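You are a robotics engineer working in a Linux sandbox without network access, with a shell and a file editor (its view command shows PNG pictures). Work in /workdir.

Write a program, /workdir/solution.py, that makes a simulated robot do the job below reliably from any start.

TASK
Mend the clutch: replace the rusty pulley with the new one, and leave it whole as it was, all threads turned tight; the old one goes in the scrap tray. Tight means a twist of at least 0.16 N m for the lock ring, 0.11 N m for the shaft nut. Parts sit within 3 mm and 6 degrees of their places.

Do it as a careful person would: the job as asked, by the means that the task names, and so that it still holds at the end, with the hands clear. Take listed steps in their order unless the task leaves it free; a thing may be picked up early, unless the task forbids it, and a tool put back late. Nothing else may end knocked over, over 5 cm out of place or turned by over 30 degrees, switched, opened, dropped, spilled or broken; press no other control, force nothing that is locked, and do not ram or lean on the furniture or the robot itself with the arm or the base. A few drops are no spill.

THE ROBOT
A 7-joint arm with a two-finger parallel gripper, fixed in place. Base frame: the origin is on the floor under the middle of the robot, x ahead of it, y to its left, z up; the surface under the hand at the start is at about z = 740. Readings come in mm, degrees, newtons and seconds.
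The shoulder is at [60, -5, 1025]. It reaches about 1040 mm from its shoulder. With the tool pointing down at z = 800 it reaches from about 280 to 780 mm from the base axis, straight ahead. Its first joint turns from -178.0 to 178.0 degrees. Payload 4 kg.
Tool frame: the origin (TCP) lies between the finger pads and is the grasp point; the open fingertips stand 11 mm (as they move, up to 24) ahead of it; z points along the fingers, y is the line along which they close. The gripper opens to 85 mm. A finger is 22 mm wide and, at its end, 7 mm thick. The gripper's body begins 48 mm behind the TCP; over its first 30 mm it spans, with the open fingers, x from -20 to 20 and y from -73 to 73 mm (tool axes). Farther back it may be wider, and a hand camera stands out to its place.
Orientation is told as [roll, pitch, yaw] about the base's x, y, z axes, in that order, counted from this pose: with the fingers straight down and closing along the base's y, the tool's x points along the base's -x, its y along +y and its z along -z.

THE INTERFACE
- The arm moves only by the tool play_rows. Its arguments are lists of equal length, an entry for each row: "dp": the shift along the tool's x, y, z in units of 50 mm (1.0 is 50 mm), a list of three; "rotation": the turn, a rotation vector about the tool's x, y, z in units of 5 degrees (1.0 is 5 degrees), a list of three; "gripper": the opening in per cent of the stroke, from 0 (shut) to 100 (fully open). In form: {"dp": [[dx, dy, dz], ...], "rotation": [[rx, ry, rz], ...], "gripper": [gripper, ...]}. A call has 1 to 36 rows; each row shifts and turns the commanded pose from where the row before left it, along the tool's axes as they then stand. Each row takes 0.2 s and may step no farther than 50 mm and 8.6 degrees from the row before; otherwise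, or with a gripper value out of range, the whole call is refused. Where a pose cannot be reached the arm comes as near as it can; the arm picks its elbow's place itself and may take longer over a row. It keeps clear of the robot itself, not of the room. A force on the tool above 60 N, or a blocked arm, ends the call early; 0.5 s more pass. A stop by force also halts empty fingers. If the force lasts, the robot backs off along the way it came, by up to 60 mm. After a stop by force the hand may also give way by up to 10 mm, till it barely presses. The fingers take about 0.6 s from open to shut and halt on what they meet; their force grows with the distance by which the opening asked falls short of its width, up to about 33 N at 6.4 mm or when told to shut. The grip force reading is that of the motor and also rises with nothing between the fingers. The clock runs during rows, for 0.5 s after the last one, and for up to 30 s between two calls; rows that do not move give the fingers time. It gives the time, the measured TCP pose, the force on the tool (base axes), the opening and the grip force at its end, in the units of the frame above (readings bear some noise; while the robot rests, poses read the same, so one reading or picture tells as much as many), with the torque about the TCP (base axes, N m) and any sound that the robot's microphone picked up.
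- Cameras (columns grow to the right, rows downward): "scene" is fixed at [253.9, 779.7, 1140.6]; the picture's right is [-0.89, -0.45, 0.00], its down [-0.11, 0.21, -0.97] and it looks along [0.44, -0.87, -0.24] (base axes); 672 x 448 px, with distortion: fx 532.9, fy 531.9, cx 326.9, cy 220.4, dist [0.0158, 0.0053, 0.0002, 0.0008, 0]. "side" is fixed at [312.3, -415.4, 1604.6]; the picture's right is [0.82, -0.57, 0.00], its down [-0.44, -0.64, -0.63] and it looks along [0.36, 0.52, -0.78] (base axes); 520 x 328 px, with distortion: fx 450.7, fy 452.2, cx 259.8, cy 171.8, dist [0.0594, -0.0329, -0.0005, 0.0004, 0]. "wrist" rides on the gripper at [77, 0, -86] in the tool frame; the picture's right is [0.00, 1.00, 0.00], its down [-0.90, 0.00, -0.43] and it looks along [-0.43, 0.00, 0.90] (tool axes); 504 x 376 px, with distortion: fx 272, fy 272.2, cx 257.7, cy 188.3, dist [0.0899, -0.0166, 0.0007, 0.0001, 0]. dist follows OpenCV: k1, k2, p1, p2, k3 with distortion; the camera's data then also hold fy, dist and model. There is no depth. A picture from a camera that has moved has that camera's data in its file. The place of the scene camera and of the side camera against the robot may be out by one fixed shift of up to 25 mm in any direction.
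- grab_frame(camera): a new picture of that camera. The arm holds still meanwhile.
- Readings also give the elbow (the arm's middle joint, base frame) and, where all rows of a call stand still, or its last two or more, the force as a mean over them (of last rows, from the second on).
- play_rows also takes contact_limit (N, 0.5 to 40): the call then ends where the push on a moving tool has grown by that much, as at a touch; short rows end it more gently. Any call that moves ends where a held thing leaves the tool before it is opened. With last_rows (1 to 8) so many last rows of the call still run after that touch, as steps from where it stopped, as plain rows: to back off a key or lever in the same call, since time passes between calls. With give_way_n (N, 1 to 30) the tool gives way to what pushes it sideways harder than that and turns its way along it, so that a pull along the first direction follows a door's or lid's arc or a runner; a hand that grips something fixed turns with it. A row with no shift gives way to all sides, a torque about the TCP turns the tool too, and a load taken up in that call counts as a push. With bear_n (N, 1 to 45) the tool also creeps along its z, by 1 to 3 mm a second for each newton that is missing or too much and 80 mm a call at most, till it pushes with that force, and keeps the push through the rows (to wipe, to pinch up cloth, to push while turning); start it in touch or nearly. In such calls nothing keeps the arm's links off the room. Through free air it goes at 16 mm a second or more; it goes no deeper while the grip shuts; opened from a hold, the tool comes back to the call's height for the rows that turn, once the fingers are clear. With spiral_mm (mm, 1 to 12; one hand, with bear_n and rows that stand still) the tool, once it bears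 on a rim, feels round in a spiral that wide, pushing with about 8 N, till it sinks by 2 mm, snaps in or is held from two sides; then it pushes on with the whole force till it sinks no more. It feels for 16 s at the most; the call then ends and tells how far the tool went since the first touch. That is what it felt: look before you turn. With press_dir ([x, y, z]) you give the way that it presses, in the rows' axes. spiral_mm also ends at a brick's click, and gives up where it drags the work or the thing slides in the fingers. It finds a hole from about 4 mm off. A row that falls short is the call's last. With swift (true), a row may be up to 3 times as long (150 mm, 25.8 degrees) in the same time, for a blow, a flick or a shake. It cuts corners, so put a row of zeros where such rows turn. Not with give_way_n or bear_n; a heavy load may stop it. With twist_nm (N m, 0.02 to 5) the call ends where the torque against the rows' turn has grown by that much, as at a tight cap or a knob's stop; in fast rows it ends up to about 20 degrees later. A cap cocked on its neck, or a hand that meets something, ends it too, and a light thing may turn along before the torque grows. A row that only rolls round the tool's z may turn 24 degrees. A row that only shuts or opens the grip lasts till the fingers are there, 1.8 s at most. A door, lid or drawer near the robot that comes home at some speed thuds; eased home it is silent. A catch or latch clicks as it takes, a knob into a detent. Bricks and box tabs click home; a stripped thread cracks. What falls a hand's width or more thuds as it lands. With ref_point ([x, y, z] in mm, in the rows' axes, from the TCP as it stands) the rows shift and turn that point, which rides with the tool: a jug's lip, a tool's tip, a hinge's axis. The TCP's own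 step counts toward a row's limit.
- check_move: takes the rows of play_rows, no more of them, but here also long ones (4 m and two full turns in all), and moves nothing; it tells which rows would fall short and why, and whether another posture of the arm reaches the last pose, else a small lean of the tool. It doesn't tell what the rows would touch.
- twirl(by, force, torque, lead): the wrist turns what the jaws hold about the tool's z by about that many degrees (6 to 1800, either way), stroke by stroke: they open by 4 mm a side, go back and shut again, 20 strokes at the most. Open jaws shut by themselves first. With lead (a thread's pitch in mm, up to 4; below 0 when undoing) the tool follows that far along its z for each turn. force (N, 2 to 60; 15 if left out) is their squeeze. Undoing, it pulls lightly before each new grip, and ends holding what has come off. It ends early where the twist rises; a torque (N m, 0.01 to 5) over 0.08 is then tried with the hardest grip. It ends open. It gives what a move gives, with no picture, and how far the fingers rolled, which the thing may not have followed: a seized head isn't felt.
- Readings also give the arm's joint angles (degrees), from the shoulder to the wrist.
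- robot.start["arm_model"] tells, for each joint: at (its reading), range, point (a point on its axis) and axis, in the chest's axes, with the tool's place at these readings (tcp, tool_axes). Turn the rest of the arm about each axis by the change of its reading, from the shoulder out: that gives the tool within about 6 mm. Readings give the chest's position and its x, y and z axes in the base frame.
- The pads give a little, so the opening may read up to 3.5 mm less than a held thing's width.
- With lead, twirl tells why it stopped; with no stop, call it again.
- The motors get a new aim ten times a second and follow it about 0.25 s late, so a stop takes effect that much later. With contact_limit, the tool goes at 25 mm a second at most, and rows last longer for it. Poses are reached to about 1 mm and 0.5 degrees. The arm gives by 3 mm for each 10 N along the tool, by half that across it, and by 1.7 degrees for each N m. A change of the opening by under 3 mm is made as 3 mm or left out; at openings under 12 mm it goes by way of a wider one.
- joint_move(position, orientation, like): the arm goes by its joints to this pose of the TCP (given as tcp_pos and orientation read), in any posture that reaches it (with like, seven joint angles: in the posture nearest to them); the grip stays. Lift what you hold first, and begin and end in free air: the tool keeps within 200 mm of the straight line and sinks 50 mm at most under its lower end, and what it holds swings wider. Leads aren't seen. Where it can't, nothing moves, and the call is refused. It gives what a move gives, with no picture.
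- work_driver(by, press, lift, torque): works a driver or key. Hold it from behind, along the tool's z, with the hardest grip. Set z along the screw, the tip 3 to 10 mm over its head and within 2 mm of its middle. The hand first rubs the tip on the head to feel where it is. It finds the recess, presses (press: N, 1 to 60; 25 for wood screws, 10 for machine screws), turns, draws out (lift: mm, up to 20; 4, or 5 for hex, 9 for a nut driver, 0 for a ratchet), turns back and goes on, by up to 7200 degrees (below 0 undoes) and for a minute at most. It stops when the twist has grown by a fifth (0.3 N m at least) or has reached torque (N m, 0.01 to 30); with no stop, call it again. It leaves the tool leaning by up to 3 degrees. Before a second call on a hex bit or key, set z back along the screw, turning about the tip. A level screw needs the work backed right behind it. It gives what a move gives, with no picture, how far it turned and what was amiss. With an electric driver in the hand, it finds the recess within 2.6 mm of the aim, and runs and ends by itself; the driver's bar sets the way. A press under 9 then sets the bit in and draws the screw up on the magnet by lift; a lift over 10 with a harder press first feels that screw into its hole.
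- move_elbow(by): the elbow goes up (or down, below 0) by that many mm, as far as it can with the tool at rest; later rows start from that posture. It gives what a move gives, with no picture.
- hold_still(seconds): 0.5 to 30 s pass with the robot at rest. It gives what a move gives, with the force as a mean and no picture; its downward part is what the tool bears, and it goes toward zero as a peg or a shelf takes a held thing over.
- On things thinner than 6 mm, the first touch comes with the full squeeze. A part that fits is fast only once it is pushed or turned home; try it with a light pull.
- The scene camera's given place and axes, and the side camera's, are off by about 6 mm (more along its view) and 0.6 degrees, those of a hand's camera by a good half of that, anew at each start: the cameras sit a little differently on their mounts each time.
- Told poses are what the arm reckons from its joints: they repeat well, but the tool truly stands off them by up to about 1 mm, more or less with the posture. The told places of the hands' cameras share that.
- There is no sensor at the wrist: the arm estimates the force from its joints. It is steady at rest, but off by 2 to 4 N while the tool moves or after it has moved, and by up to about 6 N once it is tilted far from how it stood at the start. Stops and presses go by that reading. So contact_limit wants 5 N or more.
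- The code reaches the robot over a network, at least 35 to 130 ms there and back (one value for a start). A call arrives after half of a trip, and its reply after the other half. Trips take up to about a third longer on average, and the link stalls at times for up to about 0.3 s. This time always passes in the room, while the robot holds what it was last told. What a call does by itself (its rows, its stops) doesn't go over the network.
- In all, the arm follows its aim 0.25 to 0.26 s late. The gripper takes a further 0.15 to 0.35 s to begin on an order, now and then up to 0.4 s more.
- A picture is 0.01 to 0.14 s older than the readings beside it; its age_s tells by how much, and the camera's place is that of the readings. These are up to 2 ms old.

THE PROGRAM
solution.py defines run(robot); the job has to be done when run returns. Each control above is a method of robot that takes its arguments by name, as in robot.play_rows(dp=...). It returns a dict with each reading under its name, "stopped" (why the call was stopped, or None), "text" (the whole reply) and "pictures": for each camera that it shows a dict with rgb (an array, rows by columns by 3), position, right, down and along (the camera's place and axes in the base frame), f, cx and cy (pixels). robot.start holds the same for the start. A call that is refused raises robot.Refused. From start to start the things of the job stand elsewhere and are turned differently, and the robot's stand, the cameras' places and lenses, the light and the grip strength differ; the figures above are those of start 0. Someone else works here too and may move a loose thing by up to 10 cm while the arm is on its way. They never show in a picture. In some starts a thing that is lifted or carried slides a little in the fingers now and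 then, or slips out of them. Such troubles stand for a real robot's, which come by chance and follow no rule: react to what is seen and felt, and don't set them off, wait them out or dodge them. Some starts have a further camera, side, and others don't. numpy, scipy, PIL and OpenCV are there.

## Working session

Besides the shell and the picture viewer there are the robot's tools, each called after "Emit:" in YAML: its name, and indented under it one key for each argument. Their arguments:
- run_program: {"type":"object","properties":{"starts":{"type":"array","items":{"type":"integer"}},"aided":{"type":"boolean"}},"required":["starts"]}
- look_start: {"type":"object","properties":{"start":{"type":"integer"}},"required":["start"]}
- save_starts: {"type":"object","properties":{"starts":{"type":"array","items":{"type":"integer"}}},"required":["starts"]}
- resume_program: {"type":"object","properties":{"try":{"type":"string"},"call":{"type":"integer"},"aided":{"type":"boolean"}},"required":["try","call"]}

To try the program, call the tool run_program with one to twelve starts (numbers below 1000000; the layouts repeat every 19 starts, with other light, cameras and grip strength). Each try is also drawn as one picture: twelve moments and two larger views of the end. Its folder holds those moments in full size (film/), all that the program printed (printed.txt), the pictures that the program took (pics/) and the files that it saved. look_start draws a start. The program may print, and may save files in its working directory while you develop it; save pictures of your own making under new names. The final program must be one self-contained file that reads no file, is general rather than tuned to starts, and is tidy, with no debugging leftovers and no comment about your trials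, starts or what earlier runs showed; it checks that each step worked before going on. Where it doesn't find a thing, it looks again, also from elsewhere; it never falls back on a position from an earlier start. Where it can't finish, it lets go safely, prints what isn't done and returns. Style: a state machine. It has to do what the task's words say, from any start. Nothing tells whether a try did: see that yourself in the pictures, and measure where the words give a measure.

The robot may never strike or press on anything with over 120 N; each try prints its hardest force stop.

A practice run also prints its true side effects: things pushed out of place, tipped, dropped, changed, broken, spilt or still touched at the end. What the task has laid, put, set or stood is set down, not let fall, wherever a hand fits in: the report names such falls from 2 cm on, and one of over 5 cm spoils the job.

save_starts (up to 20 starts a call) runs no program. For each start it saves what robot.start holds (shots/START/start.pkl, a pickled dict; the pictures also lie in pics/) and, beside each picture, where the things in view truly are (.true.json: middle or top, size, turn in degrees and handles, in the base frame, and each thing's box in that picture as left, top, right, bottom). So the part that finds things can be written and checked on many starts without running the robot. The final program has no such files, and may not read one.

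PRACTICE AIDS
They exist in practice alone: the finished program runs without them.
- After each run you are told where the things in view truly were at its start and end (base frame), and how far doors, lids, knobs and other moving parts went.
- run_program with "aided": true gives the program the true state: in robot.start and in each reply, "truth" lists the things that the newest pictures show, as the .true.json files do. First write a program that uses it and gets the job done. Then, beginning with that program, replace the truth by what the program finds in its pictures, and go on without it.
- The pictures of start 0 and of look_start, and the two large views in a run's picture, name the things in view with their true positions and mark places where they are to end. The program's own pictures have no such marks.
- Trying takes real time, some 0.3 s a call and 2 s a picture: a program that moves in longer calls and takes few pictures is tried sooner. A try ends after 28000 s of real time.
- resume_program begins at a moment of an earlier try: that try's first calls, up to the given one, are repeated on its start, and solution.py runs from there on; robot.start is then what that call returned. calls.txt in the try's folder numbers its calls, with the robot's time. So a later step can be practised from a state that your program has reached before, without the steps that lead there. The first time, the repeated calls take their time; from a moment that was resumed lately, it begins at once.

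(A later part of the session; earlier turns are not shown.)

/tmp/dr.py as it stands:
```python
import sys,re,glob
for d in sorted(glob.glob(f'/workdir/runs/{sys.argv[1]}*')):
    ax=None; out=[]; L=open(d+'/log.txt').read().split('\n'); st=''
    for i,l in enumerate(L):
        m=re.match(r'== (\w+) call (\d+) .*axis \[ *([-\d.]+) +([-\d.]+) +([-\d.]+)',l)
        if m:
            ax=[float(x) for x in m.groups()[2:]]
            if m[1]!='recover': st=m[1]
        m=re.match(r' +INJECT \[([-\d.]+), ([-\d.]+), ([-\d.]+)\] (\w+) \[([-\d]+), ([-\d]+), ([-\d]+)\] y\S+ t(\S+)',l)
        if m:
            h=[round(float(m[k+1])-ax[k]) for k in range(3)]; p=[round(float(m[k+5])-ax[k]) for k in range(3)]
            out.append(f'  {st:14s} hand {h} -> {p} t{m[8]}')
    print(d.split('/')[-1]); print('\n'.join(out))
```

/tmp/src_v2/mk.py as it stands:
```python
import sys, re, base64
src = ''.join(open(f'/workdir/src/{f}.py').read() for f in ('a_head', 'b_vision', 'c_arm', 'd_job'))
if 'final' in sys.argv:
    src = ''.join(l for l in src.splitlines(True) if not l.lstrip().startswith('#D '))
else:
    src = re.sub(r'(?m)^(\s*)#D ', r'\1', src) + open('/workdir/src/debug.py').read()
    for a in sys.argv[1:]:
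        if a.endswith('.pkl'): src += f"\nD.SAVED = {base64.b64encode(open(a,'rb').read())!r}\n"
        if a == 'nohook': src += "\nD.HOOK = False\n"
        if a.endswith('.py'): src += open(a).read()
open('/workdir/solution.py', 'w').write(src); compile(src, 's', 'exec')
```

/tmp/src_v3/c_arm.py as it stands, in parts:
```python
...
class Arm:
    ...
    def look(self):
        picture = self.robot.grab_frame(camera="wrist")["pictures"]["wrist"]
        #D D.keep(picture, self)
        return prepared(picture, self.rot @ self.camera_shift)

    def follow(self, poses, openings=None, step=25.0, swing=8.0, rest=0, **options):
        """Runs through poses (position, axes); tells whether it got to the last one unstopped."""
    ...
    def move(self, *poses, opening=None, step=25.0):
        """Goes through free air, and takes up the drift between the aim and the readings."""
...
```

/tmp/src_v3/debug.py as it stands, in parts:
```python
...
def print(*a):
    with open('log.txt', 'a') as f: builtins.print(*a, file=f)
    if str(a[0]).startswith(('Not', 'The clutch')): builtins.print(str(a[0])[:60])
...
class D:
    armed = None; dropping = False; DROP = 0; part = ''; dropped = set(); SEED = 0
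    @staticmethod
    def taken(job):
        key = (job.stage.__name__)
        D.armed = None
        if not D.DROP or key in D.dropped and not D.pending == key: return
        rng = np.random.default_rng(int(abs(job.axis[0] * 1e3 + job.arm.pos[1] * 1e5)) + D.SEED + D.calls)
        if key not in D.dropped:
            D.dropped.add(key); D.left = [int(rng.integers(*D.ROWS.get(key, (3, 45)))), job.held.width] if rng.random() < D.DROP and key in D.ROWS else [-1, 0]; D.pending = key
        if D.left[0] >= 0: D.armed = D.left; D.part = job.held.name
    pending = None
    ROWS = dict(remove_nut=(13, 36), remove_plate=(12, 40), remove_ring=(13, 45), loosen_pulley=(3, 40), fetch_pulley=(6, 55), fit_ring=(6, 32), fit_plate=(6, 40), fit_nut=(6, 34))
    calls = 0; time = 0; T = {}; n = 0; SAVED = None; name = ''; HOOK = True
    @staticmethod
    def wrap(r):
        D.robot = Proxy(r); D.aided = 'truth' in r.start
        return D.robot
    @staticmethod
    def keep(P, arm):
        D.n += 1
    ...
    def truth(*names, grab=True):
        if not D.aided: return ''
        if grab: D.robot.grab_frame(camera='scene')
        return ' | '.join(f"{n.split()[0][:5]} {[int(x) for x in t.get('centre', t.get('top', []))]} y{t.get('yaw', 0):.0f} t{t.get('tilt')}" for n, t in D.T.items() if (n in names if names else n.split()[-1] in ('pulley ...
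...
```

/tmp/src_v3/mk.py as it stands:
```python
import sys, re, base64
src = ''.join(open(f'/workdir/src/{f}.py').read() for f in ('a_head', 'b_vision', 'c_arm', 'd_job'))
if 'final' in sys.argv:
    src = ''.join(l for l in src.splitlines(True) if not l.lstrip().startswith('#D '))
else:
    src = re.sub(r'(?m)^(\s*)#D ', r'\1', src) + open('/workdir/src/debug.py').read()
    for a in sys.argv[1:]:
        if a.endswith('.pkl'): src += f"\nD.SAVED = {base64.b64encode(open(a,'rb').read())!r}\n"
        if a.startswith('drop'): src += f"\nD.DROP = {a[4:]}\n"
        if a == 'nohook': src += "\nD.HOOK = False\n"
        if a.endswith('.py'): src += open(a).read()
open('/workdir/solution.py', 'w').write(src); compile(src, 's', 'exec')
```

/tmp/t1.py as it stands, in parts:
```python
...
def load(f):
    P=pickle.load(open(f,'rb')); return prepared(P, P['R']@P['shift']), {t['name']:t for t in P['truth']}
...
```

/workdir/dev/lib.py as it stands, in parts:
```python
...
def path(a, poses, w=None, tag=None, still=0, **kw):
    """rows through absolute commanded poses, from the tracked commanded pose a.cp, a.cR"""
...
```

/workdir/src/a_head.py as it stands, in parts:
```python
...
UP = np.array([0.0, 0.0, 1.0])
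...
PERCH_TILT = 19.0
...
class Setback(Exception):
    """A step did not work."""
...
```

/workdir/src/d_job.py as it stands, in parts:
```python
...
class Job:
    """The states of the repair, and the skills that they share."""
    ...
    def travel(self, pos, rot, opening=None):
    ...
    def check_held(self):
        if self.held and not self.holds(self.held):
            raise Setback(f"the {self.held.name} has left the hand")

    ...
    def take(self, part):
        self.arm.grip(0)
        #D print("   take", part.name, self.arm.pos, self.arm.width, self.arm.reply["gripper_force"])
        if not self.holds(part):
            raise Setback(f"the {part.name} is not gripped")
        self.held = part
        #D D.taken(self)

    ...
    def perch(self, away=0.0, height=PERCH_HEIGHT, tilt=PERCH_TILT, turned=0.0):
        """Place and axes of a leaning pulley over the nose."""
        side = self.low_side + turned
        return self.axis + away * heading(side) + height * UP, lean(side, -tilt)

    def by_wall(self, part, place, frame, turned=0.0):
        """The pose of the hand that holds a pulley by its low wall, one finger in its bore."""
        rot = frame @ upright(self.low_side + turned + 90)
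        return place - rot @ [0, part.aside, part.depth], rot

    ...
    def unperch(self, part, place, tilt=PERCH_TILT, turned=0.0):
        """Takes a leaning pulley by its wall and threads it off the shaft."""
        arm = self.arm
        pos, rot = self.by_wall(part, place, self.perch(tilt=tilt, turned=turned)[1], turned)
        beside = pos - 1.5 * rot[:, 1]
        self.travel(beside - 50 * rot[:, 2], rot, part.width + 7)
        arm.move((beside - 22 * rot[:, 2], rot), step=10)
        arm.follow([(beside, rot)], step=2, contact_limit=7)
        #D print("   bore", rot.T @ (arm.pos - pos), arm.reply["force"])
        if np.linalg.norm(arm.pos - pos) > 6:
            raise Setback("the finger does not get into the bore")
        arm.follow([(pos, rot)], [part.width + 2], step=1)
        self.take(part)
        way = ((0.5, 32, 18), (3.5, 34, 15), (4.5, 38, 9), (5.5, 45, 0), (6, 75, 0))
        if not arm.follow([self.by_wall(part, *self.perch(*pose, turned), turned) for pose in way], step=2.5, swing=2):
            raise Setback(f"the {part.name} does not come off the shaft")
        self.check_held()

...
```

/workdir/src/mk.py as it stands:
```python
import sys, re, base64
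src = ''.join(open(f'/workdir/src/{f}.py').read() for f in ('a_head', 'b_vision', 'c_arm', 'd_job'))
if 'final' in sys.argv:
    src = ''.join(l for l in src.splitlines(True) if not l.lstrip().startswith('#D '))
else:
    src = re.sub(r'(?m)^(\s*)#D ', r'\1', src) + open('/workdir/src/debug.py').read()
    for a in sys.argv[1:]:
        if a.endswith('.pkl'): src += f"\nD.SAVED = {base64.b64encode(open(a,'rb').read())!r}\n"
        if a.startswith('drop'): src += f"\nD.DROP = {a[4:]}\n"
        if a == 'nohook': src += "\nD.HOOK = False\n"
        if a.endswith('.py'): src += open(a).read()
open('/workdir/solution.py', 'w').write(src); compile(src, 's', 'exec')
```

```bash
cd /workdir; awk '/^== scrap_pulley/{f=1} /^== fit_ring/{f=0} f' runs/046_start12/log.txt | cut -c1-230 | head -30; echo; grep -h -E "^   (perched rusty|bore|take rusty|in hand rusty)" runs/044*/log.txt | cut -c1-110 | head -48
```

```text
== scrap_pulley call 189 t=618.6 axis [ 611.  -120.1  853.7] new [625, 67, 762] y71 t0 | drive [359, -245, 753] y-90 t0 | shaft [359, -120, 744] y-149 t0 | rusty [612, -114, 895] y-102 t20 | scrap [631, -335, 763] y-90 t0 | small 
   in tray [ 631. -335.  753.] [-49.7 -49.7   0. ] 0.0
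   perched rusty pulley [0.7 1.4 0. ] 0.75 0.35
   bore [ 0.  -2.1 -3. ] [-0.2, 0.2, 5.5]
   take rusty pulley [614.4 -79.2 906.7] 36.4 42.0
   in hand rusty pulley [ 2.6 -1.4 -0. ] 0.5
   stop: stopped in row 5: the force on the tool changed by as much as was asked; the commanded pose now lies on the ro [ 609.5 -322.3  798. ]
   stop: stopped in row 4: the force on the tool changed by as much as was asked; the commanded pose now lies on the ro [ 609.6 -323.2  797.3]
   lay error 9.3
   see rusty pulley [ 636.2 -337.   753. ] 0.72
   in tray [ 631. -335.  753.] [ 3.7 -3.7  0. ] 0.76
== fetch_pulley call 210 t=656.2 axis [ 611.  -120.1  853.7] new [625, 67, 762] y71 t0 | drive [359, -245, 753] y-90 t0 | shaft [359, -120, 744] y-149 t0 | rusty [635, -338, 766] y-42 t0 | scrap [631, -335, 763] y-90 t0 | small [6
   see new pulley [626.4  68.6 749. ] 0.71
   stop: stopped in row 19: the force on the tool changed by as much as was asked; the commanded pose now lies on the r [598.2  64.9 769.3]
   stop: stopped in row 4: the force on the tool changed by as much as was asked; the commanded pose now lies on the ro [598.6  64.9 769.3]
   landing error 0.2
   take new pulley [597.4  64.8 784.5] 37.1 42.0
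   in hand new pulley [0. 0. 0.] 0.51
   INJECT [613.6, -79.1, 914.3] new [607, -113, 866] y-18 t0
   stop: the held thing left the tool (INJECTED) [613.6 -79.1 914.3]
Setback: the new pulley does not get onto the nose.
== recover call 227 t=692.7 axis [ 611.  -120.1  853.7] new [607, -113, 866] y-18 t0 | drive [359, -245, 753] y-90 t0 | shaft [359, -120, 744] y-149 t0 | rusty [635, -338, 766] y-42 t0 | scrap [631, -335, 763] y-90 t0 | small [608
   pose new pulley [ 607.4 -110.8  854.8] 173 3 0.43 new [607, -113, 866] y-18 t0
   stop: stopped in row 11: the force on the tool changed by as much as was asked; the commanded pose now lies on the r [ 611.5 -120.4  895.5]
   stop: stopped in row 4: the force on the tool changed by as much as was asked; the commanded pose now lies on the ro [ 611.7 -120.4  895.5]
   top 27.097394571976565 25.7
== fetch_pulley call 243 t=721.4 axis [ 611.  -120.1  853.7] new [607, -113, 866] y-18 t0 | drive [359, -245, 753] y-90 t0 | shaft [359, -120, 744] y-149 t0 | rusty [635, -338, 766] y-42 t0 | scrap [631, -335, 763] y-90 t0 | small
== seat_pulley call 244 t=721.4 axis [ 611.  -120.1  853.7] new [607, -113, 866] y-18 t0 | drive [359, -245, 753] y-90 t0 | shaft [359, -120, 744] y-149 t0 | rusty [635, -338, 766] y-42 t0 | scrap [631, -335, 763] y-90 t0 | small 
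   perched new pulley [6.8 6.5 0. ] 0.27 0.52
   stop: stopped in row 10: the force on the tool changed by as much as was asked; the commanded pose now lies on the r [ 611.4 -120.4  901.1]

   perched rusty pulley [-1.   2.1 -0. ] 0.71 0.35
   bore [ 0.3 -2.5 -0.2] [-1.1, 4.0, 4.2]
   take rusty pulley [651.5  70.  904.8] 37.6 32.8
   in hand rusty pulley [0.3 0.1 0. ] 0.53
   perched rusty pulley [0.4 1.8 0. ] 0.75 0.3
   bore [ 0.4 -1.3 -2.9] [-2.1, 0.0, 3.7]
   take rusty pulley [646.1 167.4 907.2] 37.2 34.4
   in hand rusty pulley [ 0.8 -0.5 -0. ] 0.57
   perched rusty pulley [ 1.4  0.7 -0. ] 0.8 0.35
   bore [ 0.8 -1.4 -3. ] [0.2, 0.7, 8.0]
   take rusty pulley [644.  217.2 909.9] 37.6 24.5
   in hand rusty pulley [ 2.4 -1.2 -0. ] 0.42
   perched rusty pulley [ 0.7  0.7 -0. ] 0.75 0.32
   bore [ 0.4 -1.5 -3.4] [-1.1, 2.1, 6.6]
   take rusty pulley [593.1 216.9 909.7] 37.6 41.4
   in hand rusty pulley [3.2 0.2 0. ] 0.45
   perched rusty pulley [1.1 2.1 0. ] 0.74 0.38
   bore [-0.  -2.1 -1. ] [-2.6, 4.3, 2.9]
   take rusty pulley [705.5  21.5 906.8] 37.3 35.8
   in hand rusty pulley [ 1.2 -0.7  0. ] 0.57
   perched rusty pulley [1.1 2.8 0. ] 0.75 0.36
   bore [ 0.  -2.4 -0.4] [-1.7, 3.4, 3.2]
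   take rusty pulley [649.6 119.3 905.3] 37.2 43.2
   in hand rusty pulley [ 3.7 -1.7  0. ] 0.48
   perched rusty pulley [0.4 2.2 0. ] 0.76 0.38
   bore [-0.2 -2.2  0.3] [-0.3, 1.3, 2.1]
   take rusty pulley [613.  -78.8 906.6] 36.5 32.2
   in hand rusty pulley [ 0.3 -0.9 -0. ] 0.58
   perched rusty pulley [0.4 2.5 0. ] 0.72 0.33
   bore [-0.5 -1.3 -2.8] [0.4, 1.6, 4.5]
   take rusty pulley [652.3  70.9 905.8] 36.7 38.9
   in hand rusty pulley [ 0.1 -0.5  0. ] 0.51
   perched rusty pulley [-0.3  2.4 -0. ] 0.79 0.29
   bore [ 0.4 -1.5 -1.9] [0.8, 0.3, 4.8]
   take rusty pulley [648.8 120.6 906.9] 37.4 38.3
   in hand rusty pulley [ 0.4 -0.4  0. ] 0.57
   perched rusty pulley [-0.3  1.7  0. ] 0.75 0.34
   bore [ 0.9 -2.  -2.6] [1.3, 0.3, 1.9]
   take rusty pulley [605.9  21.9 907.5] 36.4 36.4
   in hand rusty pulley [ 0.8  0.1 -0. ] 0.57
   perched rusty pulley [ 0.4  2.2 -0. ] 0.73 0.34
   bore [-0.3 -1.8 -2.7] [-1.5, 1.9, 4.7]
   take rusty pulley [652.1  70.  906.4] 37.1 32.4
   in hand rusty pulley [ 0.3  0.1 -0. ] 0.55
```

```bash
cd /workdir; cat > /tmp/ex1.py <<'EOF'

def unperch(self, part, place, tilt=PERCH_TILT, turned=0.0):
    arm = self.arm
    def T(tag): print('  ', tag, arm.pos, arm.width, arm.reply['force'], arm.reply['ft_torque'], D.truth('rusty pulley', 'small compressor'))
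    pos, rot = self.by_wall(part, place, self.perch(tilt=tilt, turned=turned)[1], turned)
    beside = pos - 1.5 * rot[:, 1]
    self.travel(beside - 50 * rot[:, 2], rot, part.width + 7)
    arm.move((beside - 22 * rot[:, 2], rot), step=10); T('near')
    arm.follow([(beside, rot)], step=2, contact_limit=7); T('in')
    print("   bore", rot.T @ (arm.pos - pos), arm.reply["force"])
    arm.follow([(pos, rot)], [part.width + 2], step=1); T('pos')
    self.take(part); T('take'); arm.look()
    way = ((0.5, 32, 18), (3.5, 34, 15), (4.5, 38, 9), (5.5, 45, 0), (6, 75, 0))
    for pose in way:
        arm.follow([self.by_wall(part, *self.perch(*pose, turned), turned)], step=2.5, swing=2); T(str(pose)); arm.look()
    self.check_held()
Job.unperch = unperch
def fetch_pulley(self): return None
Job.fetch_pulley = fetch_pulley
EOF
python3 src/mk.py nohook runs/046_start12/s189_scrap_pulley.pkl /tmp/ex1.py; head -3 runs/046_start12/calls.txt; sed -n 188,191p runs/046_start12/calls.txt | cut -c1-150
```

```text
1 0.1 s grab_frame
2 7.4 s joint_move
3 7.5 s grab_frame
188 618.6 s play_rows
189 618.7 s grab_frame
190 621.5 s play_rows
191 621.6 s grab_frame
```

Emit:
resume_program:
  try: "046_start12"
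  call: 189
  aided: true

```text
start 12: the program ran to its end; ended at 663 s after 43 calls; force stops 0; side effects: none; picture: runs/047_start12/film.png
truly, at the start (base frame, mm): new pulley middle [625.0, 67.0, 762.0], turned 71.0 degrees; drive plate middle [611.0, -120.0, 893.0], turned -90.0 degrees; shaft nut middle [611.0, -120.0, 911.0], turned -90.0 degrees; rusty pulley middle [611.0, -120.0, 866.0], turned -90.0 degrees; scrap tray top [631.0, -335.0, 753.0], turned -90.0 degrees; small compressor middle [611.0, -120.0, 833.0], turned -90.0 degrees
truly, at the end (base frame, mm): new pulley middle [625.0, 67.0, 762.0], turned 71.0 degrees; drive plate middle [359.0, -245.0, 753.0], turned -90.0 degrees; lock ring middle [358.0, 5.0, 744.0], turned -149.0 degrees; shaft nut middle [359.0, -120.0, 744.0], turned -149.0 degrees; rusty pulley middle [637.0, -337.0, 766.0], turned -41.0 degrees; scrap tray top [631.0, -335.0, 753.0], turned -90.0 degrees; scrap tray middle [631.0, -335.0, 763.0], turned -90.0 degrees; small compressor middle [610.0, -119.0, 833.0], turned -89.0 degrees; clutch repair board middle [596.0, -120.0, 744.0], turned -90.0 degrees; clutch leaflet middle [861.0, -81.0, 873.0], turned -88.0 degrees
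```

```bash
cd /workdir; cut -c1-200 runs/047_start12/log.txt | head -24; cat > /tmp/v2.py <<'EOF'
import sys; sys.path.insert(0,'/tmp')
from t1 import *
fs=sorted(glob.glob(sys.argv[1]))[int(sys.argv[2]):int(sys.argv[3])]
ims=[pickle.load(open(f,'rb'))['rgb'] for f in fs]
while len(ims)%3: ims.append(ims[0]*0)
cv2.imwrite('/tmp/v.png',np.vstack([np.hstack(ims[i:i+3]) for i in range(0,len(ims),3)])[...,::-1]); print(fs)
EOF
python3 /tmp/v2.py 'runs/047_start12/p*.pkl' 1 7
```

```text
== scrap_pulley call 190 t=0 axis [ 611.  -120.1  853.7] new [625, 67, 762] y71 t0 | drive [359, -245, 753] y-90 t0 | lock [358, 5, 744] y-149 t0 | shaft [359, -120, 744] y-149 t0 | rusty [612, -114, 
   in tray [ 631. -335.  753.] [-49.7 -49.7   0. ] 0.0
   perched rusty pulley [ 0.7  1.7 -0. ] 0.75 0.33
   near [613.6 -70.7 927.1] 44.6 [0.0, 0.2, 1.8] [0.12, 0.0, 0.04] rusty [612, -114, 895] y-102 t20 | small [611, -120, 833] y-90 t0
   in [613.9 -76.6 908.4] 45.4 [-1.2, 0.7, 4.1] [0.1, 0.21, -0.01] rusty [613, -114, 895] y-102 t21 | small [611, -120, 833] y-90 t0
   bore [ 0.5 -2.  -2.8] [-1.2, 0.7, 4.1]
   pos [613.8 -78.5 906.3] 38.9 [0.8, 0.4, 1.3] [0.32, 0.12, 0.05] rusty [613, -114, 895] y-102 t21 | small [611, -120, 833] y-90 t0
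   take rusty pulley [614.2 -79.3 906.4] 36.4 41.9
   take [614.2 -79.3 906.4] 36.4 [1.9, 0.2, 2.2] [0.21, 0.04, -0.11] rusty [613, -114, 895] y-102 t21 | small [611, -120, 833] y-90 t0
   (0.5, 32, 18) [613.8 -79.8 907.3] 36.4 [3.7, 0.0, -2.1] [0.04, -0.01, 0.12] rusty [612, -115, 895] y-102 t19 | small [611, -120, 833] y-90 t0
   (3.5, 34, 15) [614.  -79.9 908.1] 36.4 [4.2, -0.5, -6.8] [-0.74, -0.14, 0.26] rusty [612, -115, 895] y-103 t19 | small [611, -120, 833] y-90 t0
   (4.5, 38, 9) [613.4 -83.8 911.9] 36.4 [3.7, -3.4, -14.5] [-1.83, -0.43, 0.34] rusty [612, -117, 897] y-103 t17 | small [611, -121, 834] y-89 t1
   (5.5, 45, 0) [612.7 -96.8 921.6] 36.4 [4.8, -13.9, -21.9] [-2.88, -0.4, 0.91] rusty [612, -129, 903] y-102 t12 | small [610, -128, 840] y-89 t6
   (6, 75, 0) [612.9 -85.4 962.7] 36.0 [-0.4, -1.9, -6.2] [0.44, 0.0, -0.1] rusty [611, -114, 936] y-104 t3 | small [610, -119, 833] y-89 t0
   in hand rusty pulley [ 2.8 -1.4  0. ] 0.49
   lay error 8.8
   see rusty pulley [ 637.8 -336.6  753. ] 0.71
   in tray [ 631. -335.  753.] [ 5.1 -2.9  0. ] 0.76
== fetch_pulley call 231 t=662.9 axis [ 611.  -120.1  853.7] new [625, 67, 762] y71 t0 | drive [359, -245, 753] y-90 t0 | lock [358, 5, 744] y-149 t0 | shaft [359, -120, 744] y-149 t0 | rusty [637, -3
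== give_up call 232 t=662.9 axis [ 611.  -120.1  853.7] new [625, 67, 762] y71 t0 | drive [359, -245, 753] y-90 t0 | lock [358, 5, 744] y-149 t0 | shaft [359, -120, 744] y-149 t0 | rusty [637, -337, 7
['runs/047_start12/p194_scrap_pulley.pkl', 'runs/047_start12/p204_scrap_pulley.pkl', 'runs/047_start12/p207_scrap_pulley.pkl', 'runs/047_start12/p210_scrap_pulley.pkl', 'runs/047_start12/p213_scrap_pulley.pkl', 'runs/047_start12/p216_scrap_pulley.pkl']
```

View /tmp/v.png

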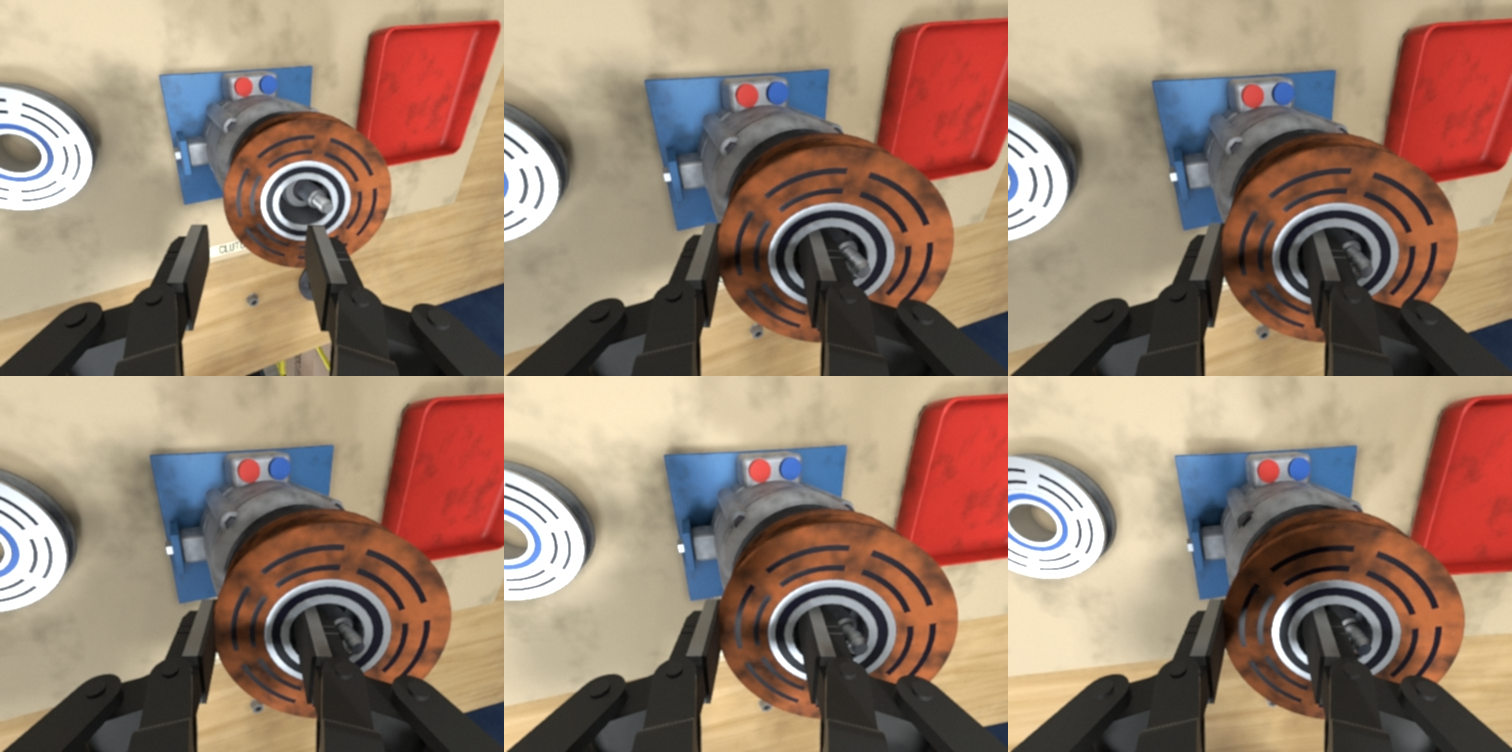

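```bash
cd /workdir; sed -i 's/    way = .*/    way = ((1.5, 33, 20), (1.5, 37, 20), (1.5, 41, 20), (2, 46, 18), (4.5, 55, 10), (6, 75, 0))/; s/; arm.look()$//' /tmp/ex1.py; python3 src/mk.py nohook runs/046_start12/s189_scrap_pulley.pkl /tmp/ex1.py
```

```text
(no output)
```

Emit:
resume_program:
  try: "046_start12"
  call: 189
  aided: true

```text
start 12: the program ran to its end; ended at 664 s after 39 calls; force stops 0; side effects: none; picture: runs/048_start12/film.png
truly, at the start (base frame, mm): new pulley middle [625.0, 67.0, 762.0], turned 71.0 degrees; drive plate middle [611.0, -120.0, 893.0], turned -90.0 degrees; shaft nut middle [611.0, -120.0, 911.0], turned -90.0 degrees; rusty pulley middle [611.0, -120.0, 866.0], turned -90.0 degrees; scrap tray top [631.0, -335.0, 753.0], turned -90.0 degrees; small compressor middle [611.0, -120.0, 833.0], turned -90.0 degrees
truly, at the end (base frame, mm): new pulley middle [625.0, 67.0, 762.0], turned 71.0 degrees; drive plate middle [359.0, -245.0, 753.0], turned -90.0 degrees; lock ring middle [358.0, 5.0, 744.0], turned -149.0 degrees; shaft nut middle [359.0, -120.0, 744.0], turned -149.0 degrees; rusty pulley middle [635.0, -338.0, 766.0], turned -41.0 degrees; scrap tray top [631.0, -335.0, 753.0], turned -90.0 degrees; scrap tray middle [631.0, -335.0, 763.0], turned -90.0 degrees; small compressor middle [611.0, -120.0, 833.0], turned -90.0 degrees; clutch repair board middle [596.0, -120.0, 744.0], turned -90.0 degrees; clutch leaflet middle [861.0, -81.0, 873.0], turned -88.0 degrees
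```

```bash
cd /workdir; cut -c1-200 runs/048_start12/log.txt | sed -n 3,20p
```

```text
   perched rusty pulley [0.7 1.7 0. ] 0.74 0.35
   near [613.7 -70.3 925.5] 44.6 [0.0, 0.2, 1.9] [0.09, -0.01, 0.05] rusty [612, -114, 895] y-102 t20 | small [611, -120, 833] y-90 t0
   in [613.9 -76.5 908.1] 45.4 [-0.8, 0.8, 4.6] [0.14, 0.14, -0.14] rusty [613, -114, 895] y-102 t21 | small [611, -120, 833] y-90 t0
   bore [ 0.5 -2.2 -2.6] [-0.8, 0.8, 4.6]
   pos [613.6 -78.6 905.9] 38.9 [1.3, 0.7, 0.8] [0.21, 0.23, -0.09] rusty [613, -114, 895] y-102 t21 | small [611, -120, 833] y-90 t0
   take rusty pulley [614.  -79.4 906.2] 36.4 41.9
   take [614.  -79.4 906.2] 36.4 [2.4, 0.1, 1.2] [0.3, 0.19, -0.09] rusty [612, -114, 895] y-102 t20 | small [611, -120, 833] y-90 t0
   (1.5, 33, 20) [614.  -79.3 906.1] 36.4 [5.3, -1.3, -3.5] [0.51, 0.15, 0.06] rusty [613, -114, 895] y-102 t21 | small [611, -120, 833] y-90 t0
   (1.5, 37, 20) [613.9 -79.3 906.8] 36.4 [6.9, -1.8, -8.8] [0.52, 0.03, 0.15] rusty [612, -114, 896] y-102 t20 | small [611, -120, 833] y-90 t0
   (1.5, 41, 20) [612.4 -79.8 913.8] 36.4 [1.1, -1.5, -6.9] [0.62, 0.14, -0.14] rusty [611, -115, 903] y-103 t21 | small [611, -120, 833] y-90 t0
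   (2, 46, 18) [613.  -79.7 924.3] 36.4 [-0.6, -1.4, -7.9] [0.15, -0.02, -0.15] rusty [611, -114, 912] y-103 t19 | small [611, -120, 833] y-90 t0
   (4.5, 55, 10) [613.1 -80.6 937.3] 36.4 [0.0, -2.7, -7.1] [0.43, 0.03, 0.1] rusty [611, -113, 921] y-103 t12 | small [611, -120, 833] y-90 t0
   (6, 75, 0) [612.8 -85.4 962.8] 36.4 [-1.8, -2.8, -7.2] [0.61, -0.2, -0.18] rusty [611, -114, 941] y-102 t3 | small [611, -120, 833] y-90 t0
   in hand rusty pulley [ 1.  -1.1 -0. ] 0.49
   lay error 1.2
   see rusty pulley [ 636.3 -337.3  753. ] 0.71
   in tray [ 631. -335.  753.] [ 4.4 -2.9  0. ] 0.75
== fetch_pulley call 227 t=663.7 axis [ 611.  -120.1  853.7] new [625, 67, 762] y71 t0 | drive [359, -245, 753] y-90 t0 | lock [358, 5, 744] y-149 t0 | shaft [359, -120, 744] y-149 t0 | rusty [635, -3
```

```bash
cd /workdir; python3 - <<'EOF'
def sub(path, old, new):
    s=open(path).read(); assert s.count(old)==1, old
    open(path,'w').write(s.replace(old,new))
J='src/d_job.py'
sub(J,'''        way = ((0.5, 32, 18), (3.5, 34, 15), (4.5, 38, 9), (5.5, 45, 0), (6, 75, 0))
        if not arm.follow([self.by_wall(part, *self.perch(*pose, turned), turned) for pose in way], step=2.5, swing=2):
            raise Setback(f"the {part.name} does not come off the shaft")
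''','''        way = [self.by_wall(part, *self.perch(*pose, turned), turned) for pose in ((3, 50, 14), (6, 75, 0))]
        if not arm.follow([(pos + 15 * UP, rot)] + way, step=2.5, swing=2):
            raise Setback(f"the {part.name} does not come off the shaft")
''')
sub(J,'''"""Takes a leaning pulley by its wall and threads it off the shaft."""''','''"""Takes a leaning pulley by its wall, lifts it off the nose and levels it on its way up the shaft."""''')
EOF
sed -i "s/loosen_pulley=(3, 40)/loosen_pulley=(3, 52)/; s/SEED = 0/SEED = 7/" src/debug.py; python3 src/mk.py nohook drop0.6
```

```text
(no output)
```

Emit:
run_program:
  starts: [0,2,3,9,4,5,7,10,14,15,17,12]
  aided: true

```text
start 0: the program ran to its end; ended at 773 s after 332 calls; force stops 0; side effects: none; picture: runs/049_start0/film.png
truly, at the start (base frame, mm): new pulley middle [725.0, 283.0, 762.0], turned 34.0 degrees; drive plate middle [661.0, 30.0, 893.0], turned -90.0 degrees; shaft nut middle [661.0, 30.0, 911.0], turned -90.0 degrees; rusty pulley middle [661.0, 30.0, 866.0], turned -90.0 degrees; scrap tray top [681.0, -185.0, 753.0], turned -90.0 degrees
truly, at the end (base frame, mm): new pulley middle [725.0, 283.0, 762.0], turned 34.0 degrees; drive plate middle [661.0, 30.0, 893.0], turned -90.0 degrees; shaft nut middle [578.0, 41.0, 757.0], turned -122.0 degrees; rusty pulley middle [661.0, 30.0, 866.0], turned -90.0 degrees; scrap tray top [681.0, -185.0, 753.0], turned -90.0 degrees; small compressor middle [661.0, 30.0, 833.0], turned -90.0 degrees; clutch repair board middle [646.0, 30.0, 744.0], turned -90.0 degrees; scrap tray middle [681.0, -185.0, 763.0], turned -90.0 degrees; clutch leaflet middle [911.0, 30.0, 873.0], turned -90.0 degrees
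Not done:

start 2: the program ran to its end; ended at 1461 s after 614 calls; force stops 0; side effects: none; picture: runs/049_start2/film.png
truly, at the start (base frame, mm): new pulley middle [783.0, 229.0, 762.0], turned 166.0 degrees; drive plate middle [711.0, -20.0, 893.0], turned -90.0 degrees; shaft nut middle [711.0, -20.0, 911.0], turned -90.0 degrees; rusty pulley middle [711.0, -20.0, 866.0], turned -90.0 degrees; scrap tray top [731.0, -235.0, 753.0], turned -90.0 degrees
truly, at the end (base frame, mm): new pulley middle [711.0, -20.0, 866.0], turned 66.0 degrees; drive plate middle [711.0, -19.0, 893.0], turned 31.0 degrees; shaft nut middle [637.0, 4.0, 753.0], turned 104.0 degrees; rusty pulley middle [734.0, -235.0, 766.0], turned -27.0 degrees; scrap tray top [731.0, -234.0, 753.0], turned -90.0 degrees; small compressor middle [711.0, -19.0, 833.0], turned -90.0 degrees; clutch repair board middle [696.0, -19.0, 744.0], turned -90.0 degrees; scrap tray middle [731.0, -234.0, 763.0], turned -90.0 degrees; clutch leaflet middle [963.0, -35.0, 873.0], turned -91.0 degrees
Not done:

start 3: the program ran to its end; ended at 554 s after 236 calls; force stops 0; side effects: none; picture: runs/049_start3/film.png
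truly, at the start (base frame, mm): new pulley middle [698.0, 293.0, 762.0], turned -107.0 degrees; drive plate middle [661.0, 80.0, 893.0], turned -90.0 degrees; shaft nut middle [661.0, 80.0, 911.0], turned -90.0 degrees; rusty pulley middle [661.0, 80.0, 866.0], turned -90.0 degrees; scrap tray top [681.0, -135.0, 753.0], turned -90.0 degrees; small compressor middle [661.0, 80.0, 833.0], turned -90.0 degrees; clutch repair board middle [646.0, 80.0, 744.0], turned -90.0 degrees
truly, at the end (base frame, mm): new pulley middle [698.0, 293.0, 762.0], turned -107.0 degrees; drive plate middle [661.0, 80.0, 893.0], turned -90.0 degrees; shaft nut middle [491.0, 117.0, 744.0], turned -7.0 degrees; rusty pulley middle [661.0, 80.0, 866.0], turned -90.0 degrees; scrap tray top [681.0, -135.0, 753.0], turned -90.0 degrees; small compressor middle [661.0, 80.0, 833.0], turned -90.0 degrees; clutch repair board middle [646.0, 80.0, 744.0], turned -90.0 degrees; scrap tray middle [681.0, -135.0, 763.0], turned -90.0 degrees; clutch leaflet middle [914.0, 71.0, 873.0], turned -89.0 degrees
Not done:

start 9: the program ran to its end; ended at 619 s after 197 calls; force stops 0; side effects: none; picture: runs/049_start9/film.png
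truly, at the start (base frame, mm): new pulley middle [632.0, 268.0, 762.0], turned -178.0 degrees; drive plate middle [661.0, 30.0, 893.0], turned -90.0 degrees; shaft nut middle [661.0, 30.0, 911.0], turned -90.0 degrees; rusty pulley middle [661.0, 30.0, 866.0], turned -90.0 degrees; scrap tray top [681.0, -185.0, 753.0], turned -90.0 degrees
truly, at the end (base frame, mm): new pulley middle [632.0, 268.0, 762.0], turned -178.0 degrees; drive plate middle [409.0, -93.0, 753.0], turned -90.0 degrees; lock ring middle [518.0, 43.0, 753.0], turned 57.0 degrees; shaft nut middle [409.0, 32.0, 744.0], turned 150.0 degrees; rusty pulley middle [661.0, 30.0, 866.0], turned -92.0 degrees; scrap tray top [681.0, -185.0, 753.0], turned -90.0 degrees; small compressor middle [661.0, 30.0, 833.0], turned -90.0 degrees; clutch repair board middle [646.0, 30.0, 744.0], turned -90.0 degrees; clutch leaflet middle [911.0, 30.0, 873.0], turned -90.0 degrees; scrap tray middle [681.0, -185.0, 763.0], turned -90.0 degrees
Not done:

start 4: the program ran to its end; ended at 826 s after 358 calls; force stops 0; side effects: none; picture: runs/049_start4/film.png
truly, at the start (base frame, mm): new pulley middle [660.0, 114.0, 762.0], turned 131.0 degrees; drive plate middle [611.0, -120.0, 893.0], turned -90.0 degrees; shaft nut middle [611.0, -120.0, 911.0], turned -90.0 degrees; rusty pulley middle [611.0, -120.0, 866.0], turned -90.0 degrees; scrap tray top [631.0, -335.0, 753.0], turned -90.0 degrees; small compressor middle [611.0, -120.0, 833.0], turned -90.0 degrees
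truly, at the end (base frame, mm): new pulley middle [660.0, 114.0, 762.0], turned 131.0 degrees; drive plate middle [360.0, -240.0, 753.0], turned -92.0 degrees; lock ring middle [524.0, -82.0, 753.0], turned -112.0 degrees; shaft nut middle [361.0, -115.0, 744.0], turned -150.0 degrees; rusty pulley middle [611.0, -120.0, 866.0], turned -92.0 degrees; scrap tray top [631.0, -335.0, 753.0], turned -90.0 degrees; small compressor middle [611.0, -120.0, 833.0], turned -90.0 degrees; clutch repair board middle [596.0, -120.0, 744.0], turned -90.0 degrees; scrap tray middle [631.0, -335.0, 763.0], turned -90.0 degrees; clutch leaflet middle [867.0, -136.0, 873.0], turned -88.0 degrees
Not done:

start 5: the program ran to its end; ended at 779 s after 278 calls; force stops 0; side effects: none; picture: runs/049_start5/film.png
truly, at the start (base frame, mm): new pulley middle [713.0, 305.0, 762.0], turned 126.0 degrees; drive plate middle [661.0, 80.0, 893.0], turned -90.0 degrees; shaft nut middle [661.0, 80.0, 911.0], turned -90.0 degrees; rusty pulley middle [661.0, 80.0, 866.0], turned -90.0 degrees; scrap tray top [681.0, -135.0, 753.0], turned -90.0 degrees
truly, at the end (base frame, mm): new pulley middle [713.0, 306.0, 762.0], turned 126.0 degrees; drive plate middle [412.0, -45.0, 753.0], turned -90.0 degrees; lock ring middle [411.0, 205.0, 744.0], turned 60.0 degrees; shaft nut middle [413.0, 80.0, 744.0], turned 150.0 degrees; rusty pulley middle [662.0, 84.0, 894.0], turned -108.0 degrees; scrap tray top [681.0, -134.0, 753.0], turned -90.0 degrees; small compressor middle [661.0, 81.0, 833.0], turned -90.0 degrees; clutch repair board middle [646.0, 81.0, 744.0], turned -90.0 degrees; clutch leaflet middle [911.0, 80.0, 873.0], turned -90.0 degrees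; scrap tray middle [681.0, -134.0, 763.0], turned -90.0 degrees
Not done:

start 7: the program ran to its end; ended at 1307 s after 440 calls; force stops 0; side effects: none; picture: runs/049_start7/film.png
truly, at the start (base frame, mm): new pulley middle [667.0, 312.0, 762.0], turned 4.0 degrees; drive plate middle [661.0, 80.0, 893.0], turned -90.0 degrees; shaft nut middle [661.0, 80.0, 911.0], turned -90.0 degrees; rusty pulley middle [661.0, 80.0, 866.0], turned -90.0 degrees; scrap tray top [681.0, -135.0, 753.0], turned -90.0 degrees
truly, at the end (base frame, mm): new pulley middle [661.0, 80.0, 866.0], turned -93.0 degrees; drive plate middle [661.0, 81.0, 893.0], turned -90.0 degrees; shaft nut middle [661.0, 81.0, 911.0], turned 129.0 degrees; rusty pulley middle [687.0, -134.0, 766.0], turned -41.0 degrees; scrap tray top [681.0, -135.0, 753.0], turned -90.0 degrees; scrap tray middle [681.0, -135.0, 763.0], turned -90.0 degrees; small compressor middle [661.0, 81.0, 833.0], turned -90.0 degrees; clutch repair board middle [646.0, 80.0, 744.0], turned -90.0 degrees; clutch leaflet middle [912.0, 61.0, 873.0], turned -91.0 degrees
The clutch is mended, and the rusty pulley lies in the scrap

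start 10: the program ran to its end; ended at 962 s after 381 calls; force stops 0; side effects: none; picture: runs/049_start10/film.png
truly, at the start (base frame, mm): new pulley middle [714.0, 284.0, 762.0], turned -108.0 degrees; drive plate middle [661.0, 130.0, 893.0], turned -90.0 degrees; shaft nut middle [661.0, 130.0, 911.0], turned -90.0 degrees; rusty pulley middle [661.0, 130.0, 866.0], turned -90.0 degrees; scrap tray top [681.0, -85.0, 753.0], turned -90.0 degrees
truly, at the end (base frame, mm): new pulley middle [661.0, 130.0, 883.0], turned 37.0 degrees; drive plate middle [411.0, 4.0, 753.0], turned -91.0 degrees; lock ring middle [412.0, 255.0, 744.0], turned 151.0 degrees; shaft nut middle [411.0, 129.0, 744.0], turned 150.0 degrees; rusty pulley middle [686.0, -85.0, 766.0], turned -44.0 degrees; scrap tray top [681.0, -85.0, 753.0], turned -90.0 degrees; small compressor middle [661.0, 130.0, 833.0], turned -90.0 degrees; clutch repair board middle [646.0, 130.0, 744.0], turned -90.0 degrees; clutch leaflet middle [918.0, 133.0, 873.0], turned -91.0 degrees; scrap tray middle [681.0, -85.0, 763.0], turned -90.0 degrees
Not done:

start 14: the program ran to its end; ended at 1265 s after 500 calls; force stops 0; side effects: none; picture: runs/049_start14/film.png
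truly, at the start (base frame, mm): new pulley middle [739.0, 347.0, 762.0], turned -19.0 degrees; drive plate middle [661.0, 180.0, 893.0], turned -90.0 degrees; shaft nut middle [661.0, 180.0, 911.0], turned -90.0 degrees; rusty pulley middle [661.0, 180.0, 866.0], turned -90.0 degrees; scrap tray top [681.0, -35.0, 753.0], turned -90.0 degrees
truly, at the end (base frame, mm): new pulley middle [739.0, 347.0, 762.0], turned -19.0 degrees; drive plate middle [412.0, 58.0, 753.0], turned -92.0 degrees; shaft nut middle [411.0, 184.0, 744.0], turned 150.0 degrees; rusty pulley middle [638.0, 11.0, 790.0], turned -30.0 degrees; scrap tray top [681.0, -35.0, 753.0], turned -90.0 degrees; small compressor middle [661.0, 180.0, 833.0], turned -90.0 degrees; scrap tray middle [681.0, -35.0, 763.0], turned -90.0 degrees; clutch repair board middle [646.0, 180.0, 744.0], turned -90.0 degrees; clutch leaflet middle [911.0, 180.0, 873.0], turned -90.0 degrees
Not done:

start 15: the program ran to its end; ended at 1673 s after 741 calls; force stops 0; side effects: none; picture: runs/049_start15/film.png
truly, at the start (base frame, mm): new pulley middle [659.0, 302.0, 762.0], turned -3.0 degrees; drive plate middle [611.0, 80.0, 893.0], turned -90.0 degrees; shaft nut middle [611.0, 80.0, 911.0], turned -90.0 degrees; rusty pulley middle [611.0, 80.0, 866.0], turned -90.0 degrees; scrap tray top [631.0, -135.0, 753.0], turned -90.0 degrees
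truly, at the end (base frame, mm): new pulley middle [611.0, 81.0, 866.0], turned -103.0 degrees; drive plate middle [611.0, 80.0, 893.0], turned -90.0 degrees; shaft nut middle [587.0, 86.0, 901.0], turned -2.0 degrees; rusty pulley middle [637.0, -135.0, 766.0], turned 148.0 degrees; scrap tray top [631.0, -135.0, 753.0], turned -90.0 degrees; small compressor middle [611.0, 81.0, 833.0], turned -90.0 degrees; clutch repair board middle [596.0, 80.0, 744.0], turned -90.0 degrees; scrap tray middle [631.0, -135.0, 763.0], turned -90.0 degrees; clutch leaflet middle [866.0, 82.0, 873.0], turned -91.0 degrees
Not done:

start 17: the program ran to its end; ended at 728 s after 240 calls; force stops 0; side effects: none; picture: runs/049_start17/film.png
truly, at the start (base frame, mm): new pulley middle [573.0, 407.0, 762.0], turned -56.0 degrees; drive plate middle [611.0, 180.0, 893.0], turned -90.0 degrees; shaft nut middle [611.0, 180.0, 911.0], turned -90.0 degrees; rusty pulley middle [611.0, 180.0, 866.0], turned -90.0 degrees; scrap tray top [631.0, -35.0, 753.0], turned -90.0 degrees; small compressor middle [611.0, 180.0, 833.0], turned -90.0 degrees; clutch repair board middle [596.0, 180.0, 744.0], turned -90.0 degrees; scrap tray middle [631.0, -35.0, 763.0], turned -90.0 degrees
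truly, at the end (base frame, mm): new pulley middle [573.0, 407.0, 762.0], turned -56.0 degrees; drive plate middle [611.0, 180.0, 893.0], turned -90.0 degrees; shaft nut middle [409.0, 304.0, 748.0], turned -66.0 degrees; rusty pulley middle [611.0, 180.0, 866.0], turned -90.0 degrees; scrap tray top [631.0, -35.0, 753.0], turned -90.0 degrees; small compressor middle [611.0, 180.0, 833.0], turned -90.0 degrees; clutch repair board middle [596.0, 180.0, 744.0], turned -90.0 degrees; scrap tray middle [631.0, -35.0, 763.0], turned -90.0 degrees; clutch leaflet middle [868.0, 165.0, 873.0], turned -89.0 degrees
Not done:

start 12: the program ran to its end; ended at 2009 s after 880 calls; force stops 0; side effects: none; picture: runs/049_start12/film.png
truly, at the start (base frame, mm): new pulley middle [625.0, 67.0, 762.0], turned 71.0 degrees; drive plate middle [611.0, -120.0, 893.0], turned -90.0 degrees; shaft nut middle [611.0, -120.0, 911.0], turned -90.0 degrees; rusty pulley middle [611.0, -120.0, 866.0], turned -90.0 degrees; scrap tray top [631.0, -335.0, 753.0], turned -90.0 degrees; small compressor middle [611.0, -120.0, 833.0], turned -90.0 degrees
truly, at the end (base frame, mm): new pulley middle [611.0, -119.0, 866.0], turned 44.0 degrees; drive plate middle [611.0, -119.0, 893.0], turned -90.0 degrees; shaft nut middle [521.0, -112.0, 757.0], turned 58.0 degrees; rusty pulley middle [635.0, -338.0, 766.0], turned -86.0 degrees; scrap tray top [631.0, -335.0, 753.0], turned -90.0 degrees; small compressor middle [611.0, -119.0, 833.0], turned -89.0 degrees; clutch repair board middle [596.0, -120.0, 744.0], turned -90.0 degrees; scrap tray middle [631.0, -335.0, 763.0], turned -90.0 degrees; clutch leaflet middle [861.0, -81.0, 873.0], turned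 -88.0 degrees
Not done:
```

```bash
cd /workdir; python3 /tmp/dr.py 049; for d in runs/049*; do echo "## $d"; grep -E "^Setback" $d/log.txt | cut -c10-70 | uniq -c | tail -5; done
```

```text
049_start0
  remove_nut     hand [-24, 0, 103] -> [-83, 11, -96] t103
049_start10
  remove_plate   hand [-178, -90, 62] -> [-152, -75, -92] t0
  fetch_pulley   hand [0, 77, 114] -> [41, 166, -92] t180
049_start12
  remove_nut     hand [-195, 0, 42] -> [0, 0, 76] t0
  remove_plate   hand [0, 0, 107] -> [0, 0, 39] t0
  remove_ring    hand [0, 0, 73] -> [0, 0, 34] t0
  scrap_pulley   hand [-102, -39, 114] -> [-124, -67, -92] t180
  fetch_pulley   hand [1, 34, 97] -> [0, 6, 41] t21
049_start14
  remove_plate   hand [0, 0, 106] -> [0, 0, 40] t0
  scrap_pulley   hand [-24, -197, -23] -> [-23, -169, -63] t0
049_start15
  remove_ring    hand [-31, 17, 100] -> [-19, 12, 43] t42
  scrap_pulley   hand [-88, -31, 114] -> [-294, 20, -95] t6
  fit_nut        hand [1, 0, 102] -> [-24, 6, 48] t105
049_start17
  remove_nut     hand [-192, 5, 43] -> [-202, 124, -105] t98
049_start2
  remove_nut     hand [-201, 7, 32] -> [-171, 8, -110] t0
  remove_plate   hand [-51, -23, 116] -> [-17, -8, 56] t30
  fit_ring       hand [-130, 131, 70] -> [-156, 156, -101] t0
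  fit_plate      hand [0, 0, 82] -> [1, 0, 39] t0
  fit_nut        hand [-1, 0, 104] -> [-77, 24, -101] t180
049_start3
  remove_nut     hand [-179, 1, 63] -> [-170, 37, -109] t0
049_start4
  remove_ring    hand [-95, 49, 101] -> [-82, 41, -95] t14
049_start5
  remove_ring    hand [-53, 26, 100] -> [-103, 44, -101] t180
  scrap_pulley   hand [-12, 39, 75] -> [1, 3, 40] t16
049_start7
  remove_plate   hand [-34, -16, 116] -> [0, -1, 40] t0
  scrap_pulley   hand [-12, 35, 101] -> [-2, 5, 42] t21
  fetch_pulley   hand [-17, 184, 46] -> [3, 199, -91] t0
  fit_nut        hand [1, 0, 86] -> [0, 0, 66] t0
049_start9
  remove_ring    hand [-66, 34, 103] -> [-143, 13, -100] t180
## runs/049_start0
      1 the hand was stopped on its way.
      6 the shaft nut is not gripped.
## runs/049_start10
      2 the hand was stopped on its way.
      6 the hand does not get to its goal.
## runs/049_start12
      1 the shaft nut does not take its thread.
      1 the shaft nut has left the hand.
      3 the shaft nut is not gripped.
      1 the shaft nut is nowhere to be seen.
      1 the shaft nut is not gripped.
## runs/049_start14
      1 the drive plate has left the hand.
      2 the rusty pulley is not held by its rim.
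      1 the rusty pulley is not caught by its rim.
      3 the rusty pulley is not held by its rim.
      1 the hand was stopped on its way.
## runs/049_start15
      3 the hand was stopped on its way.
      3 the shaft nut is nowhere to be seen.
      3 the shaft nut is not gripped.
## runs/049_start17
      1 the hand was stopped on its way.
      2 the shaft nut is nowhere to be seen.
      4 the hand does not get to its goal.
## runs/049_start2
      1 the lock ring is not gripped.
      1 the hand was stopped on its way.
      1 the drive plate has left the hand.
      1 the hand was stopped on its way.
      6 the shaft nut is not gripped.
## runs/049_start3
      1 the hand was stopped on its way.
      6 the shaft nut is not gripped.
## runs/049_start4
      1 the hand was stopped on its way.
      3 the lock ring is not gripped.
      1 the fingers do not get round the lock ring.
      1 the lock ring is not gripped.
      1 the fingers do not get round the lock ring.
## runs/049_start5
      1 the hand was stopped on its way.
      1 the rusty pulley does not come off the shaft.
      6 the finger does not get into the bore.
## runs/049_start7
      1 the hand was stopped on its way.
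      1 the lock ring has left the hand.
      1 the rusty pulley does not come off the shaft.
      1 the hand was stopped on its way.
## runs/049_start9
      1 the hand was stopped on its way.
      6 the lock ring is not gripped.
```

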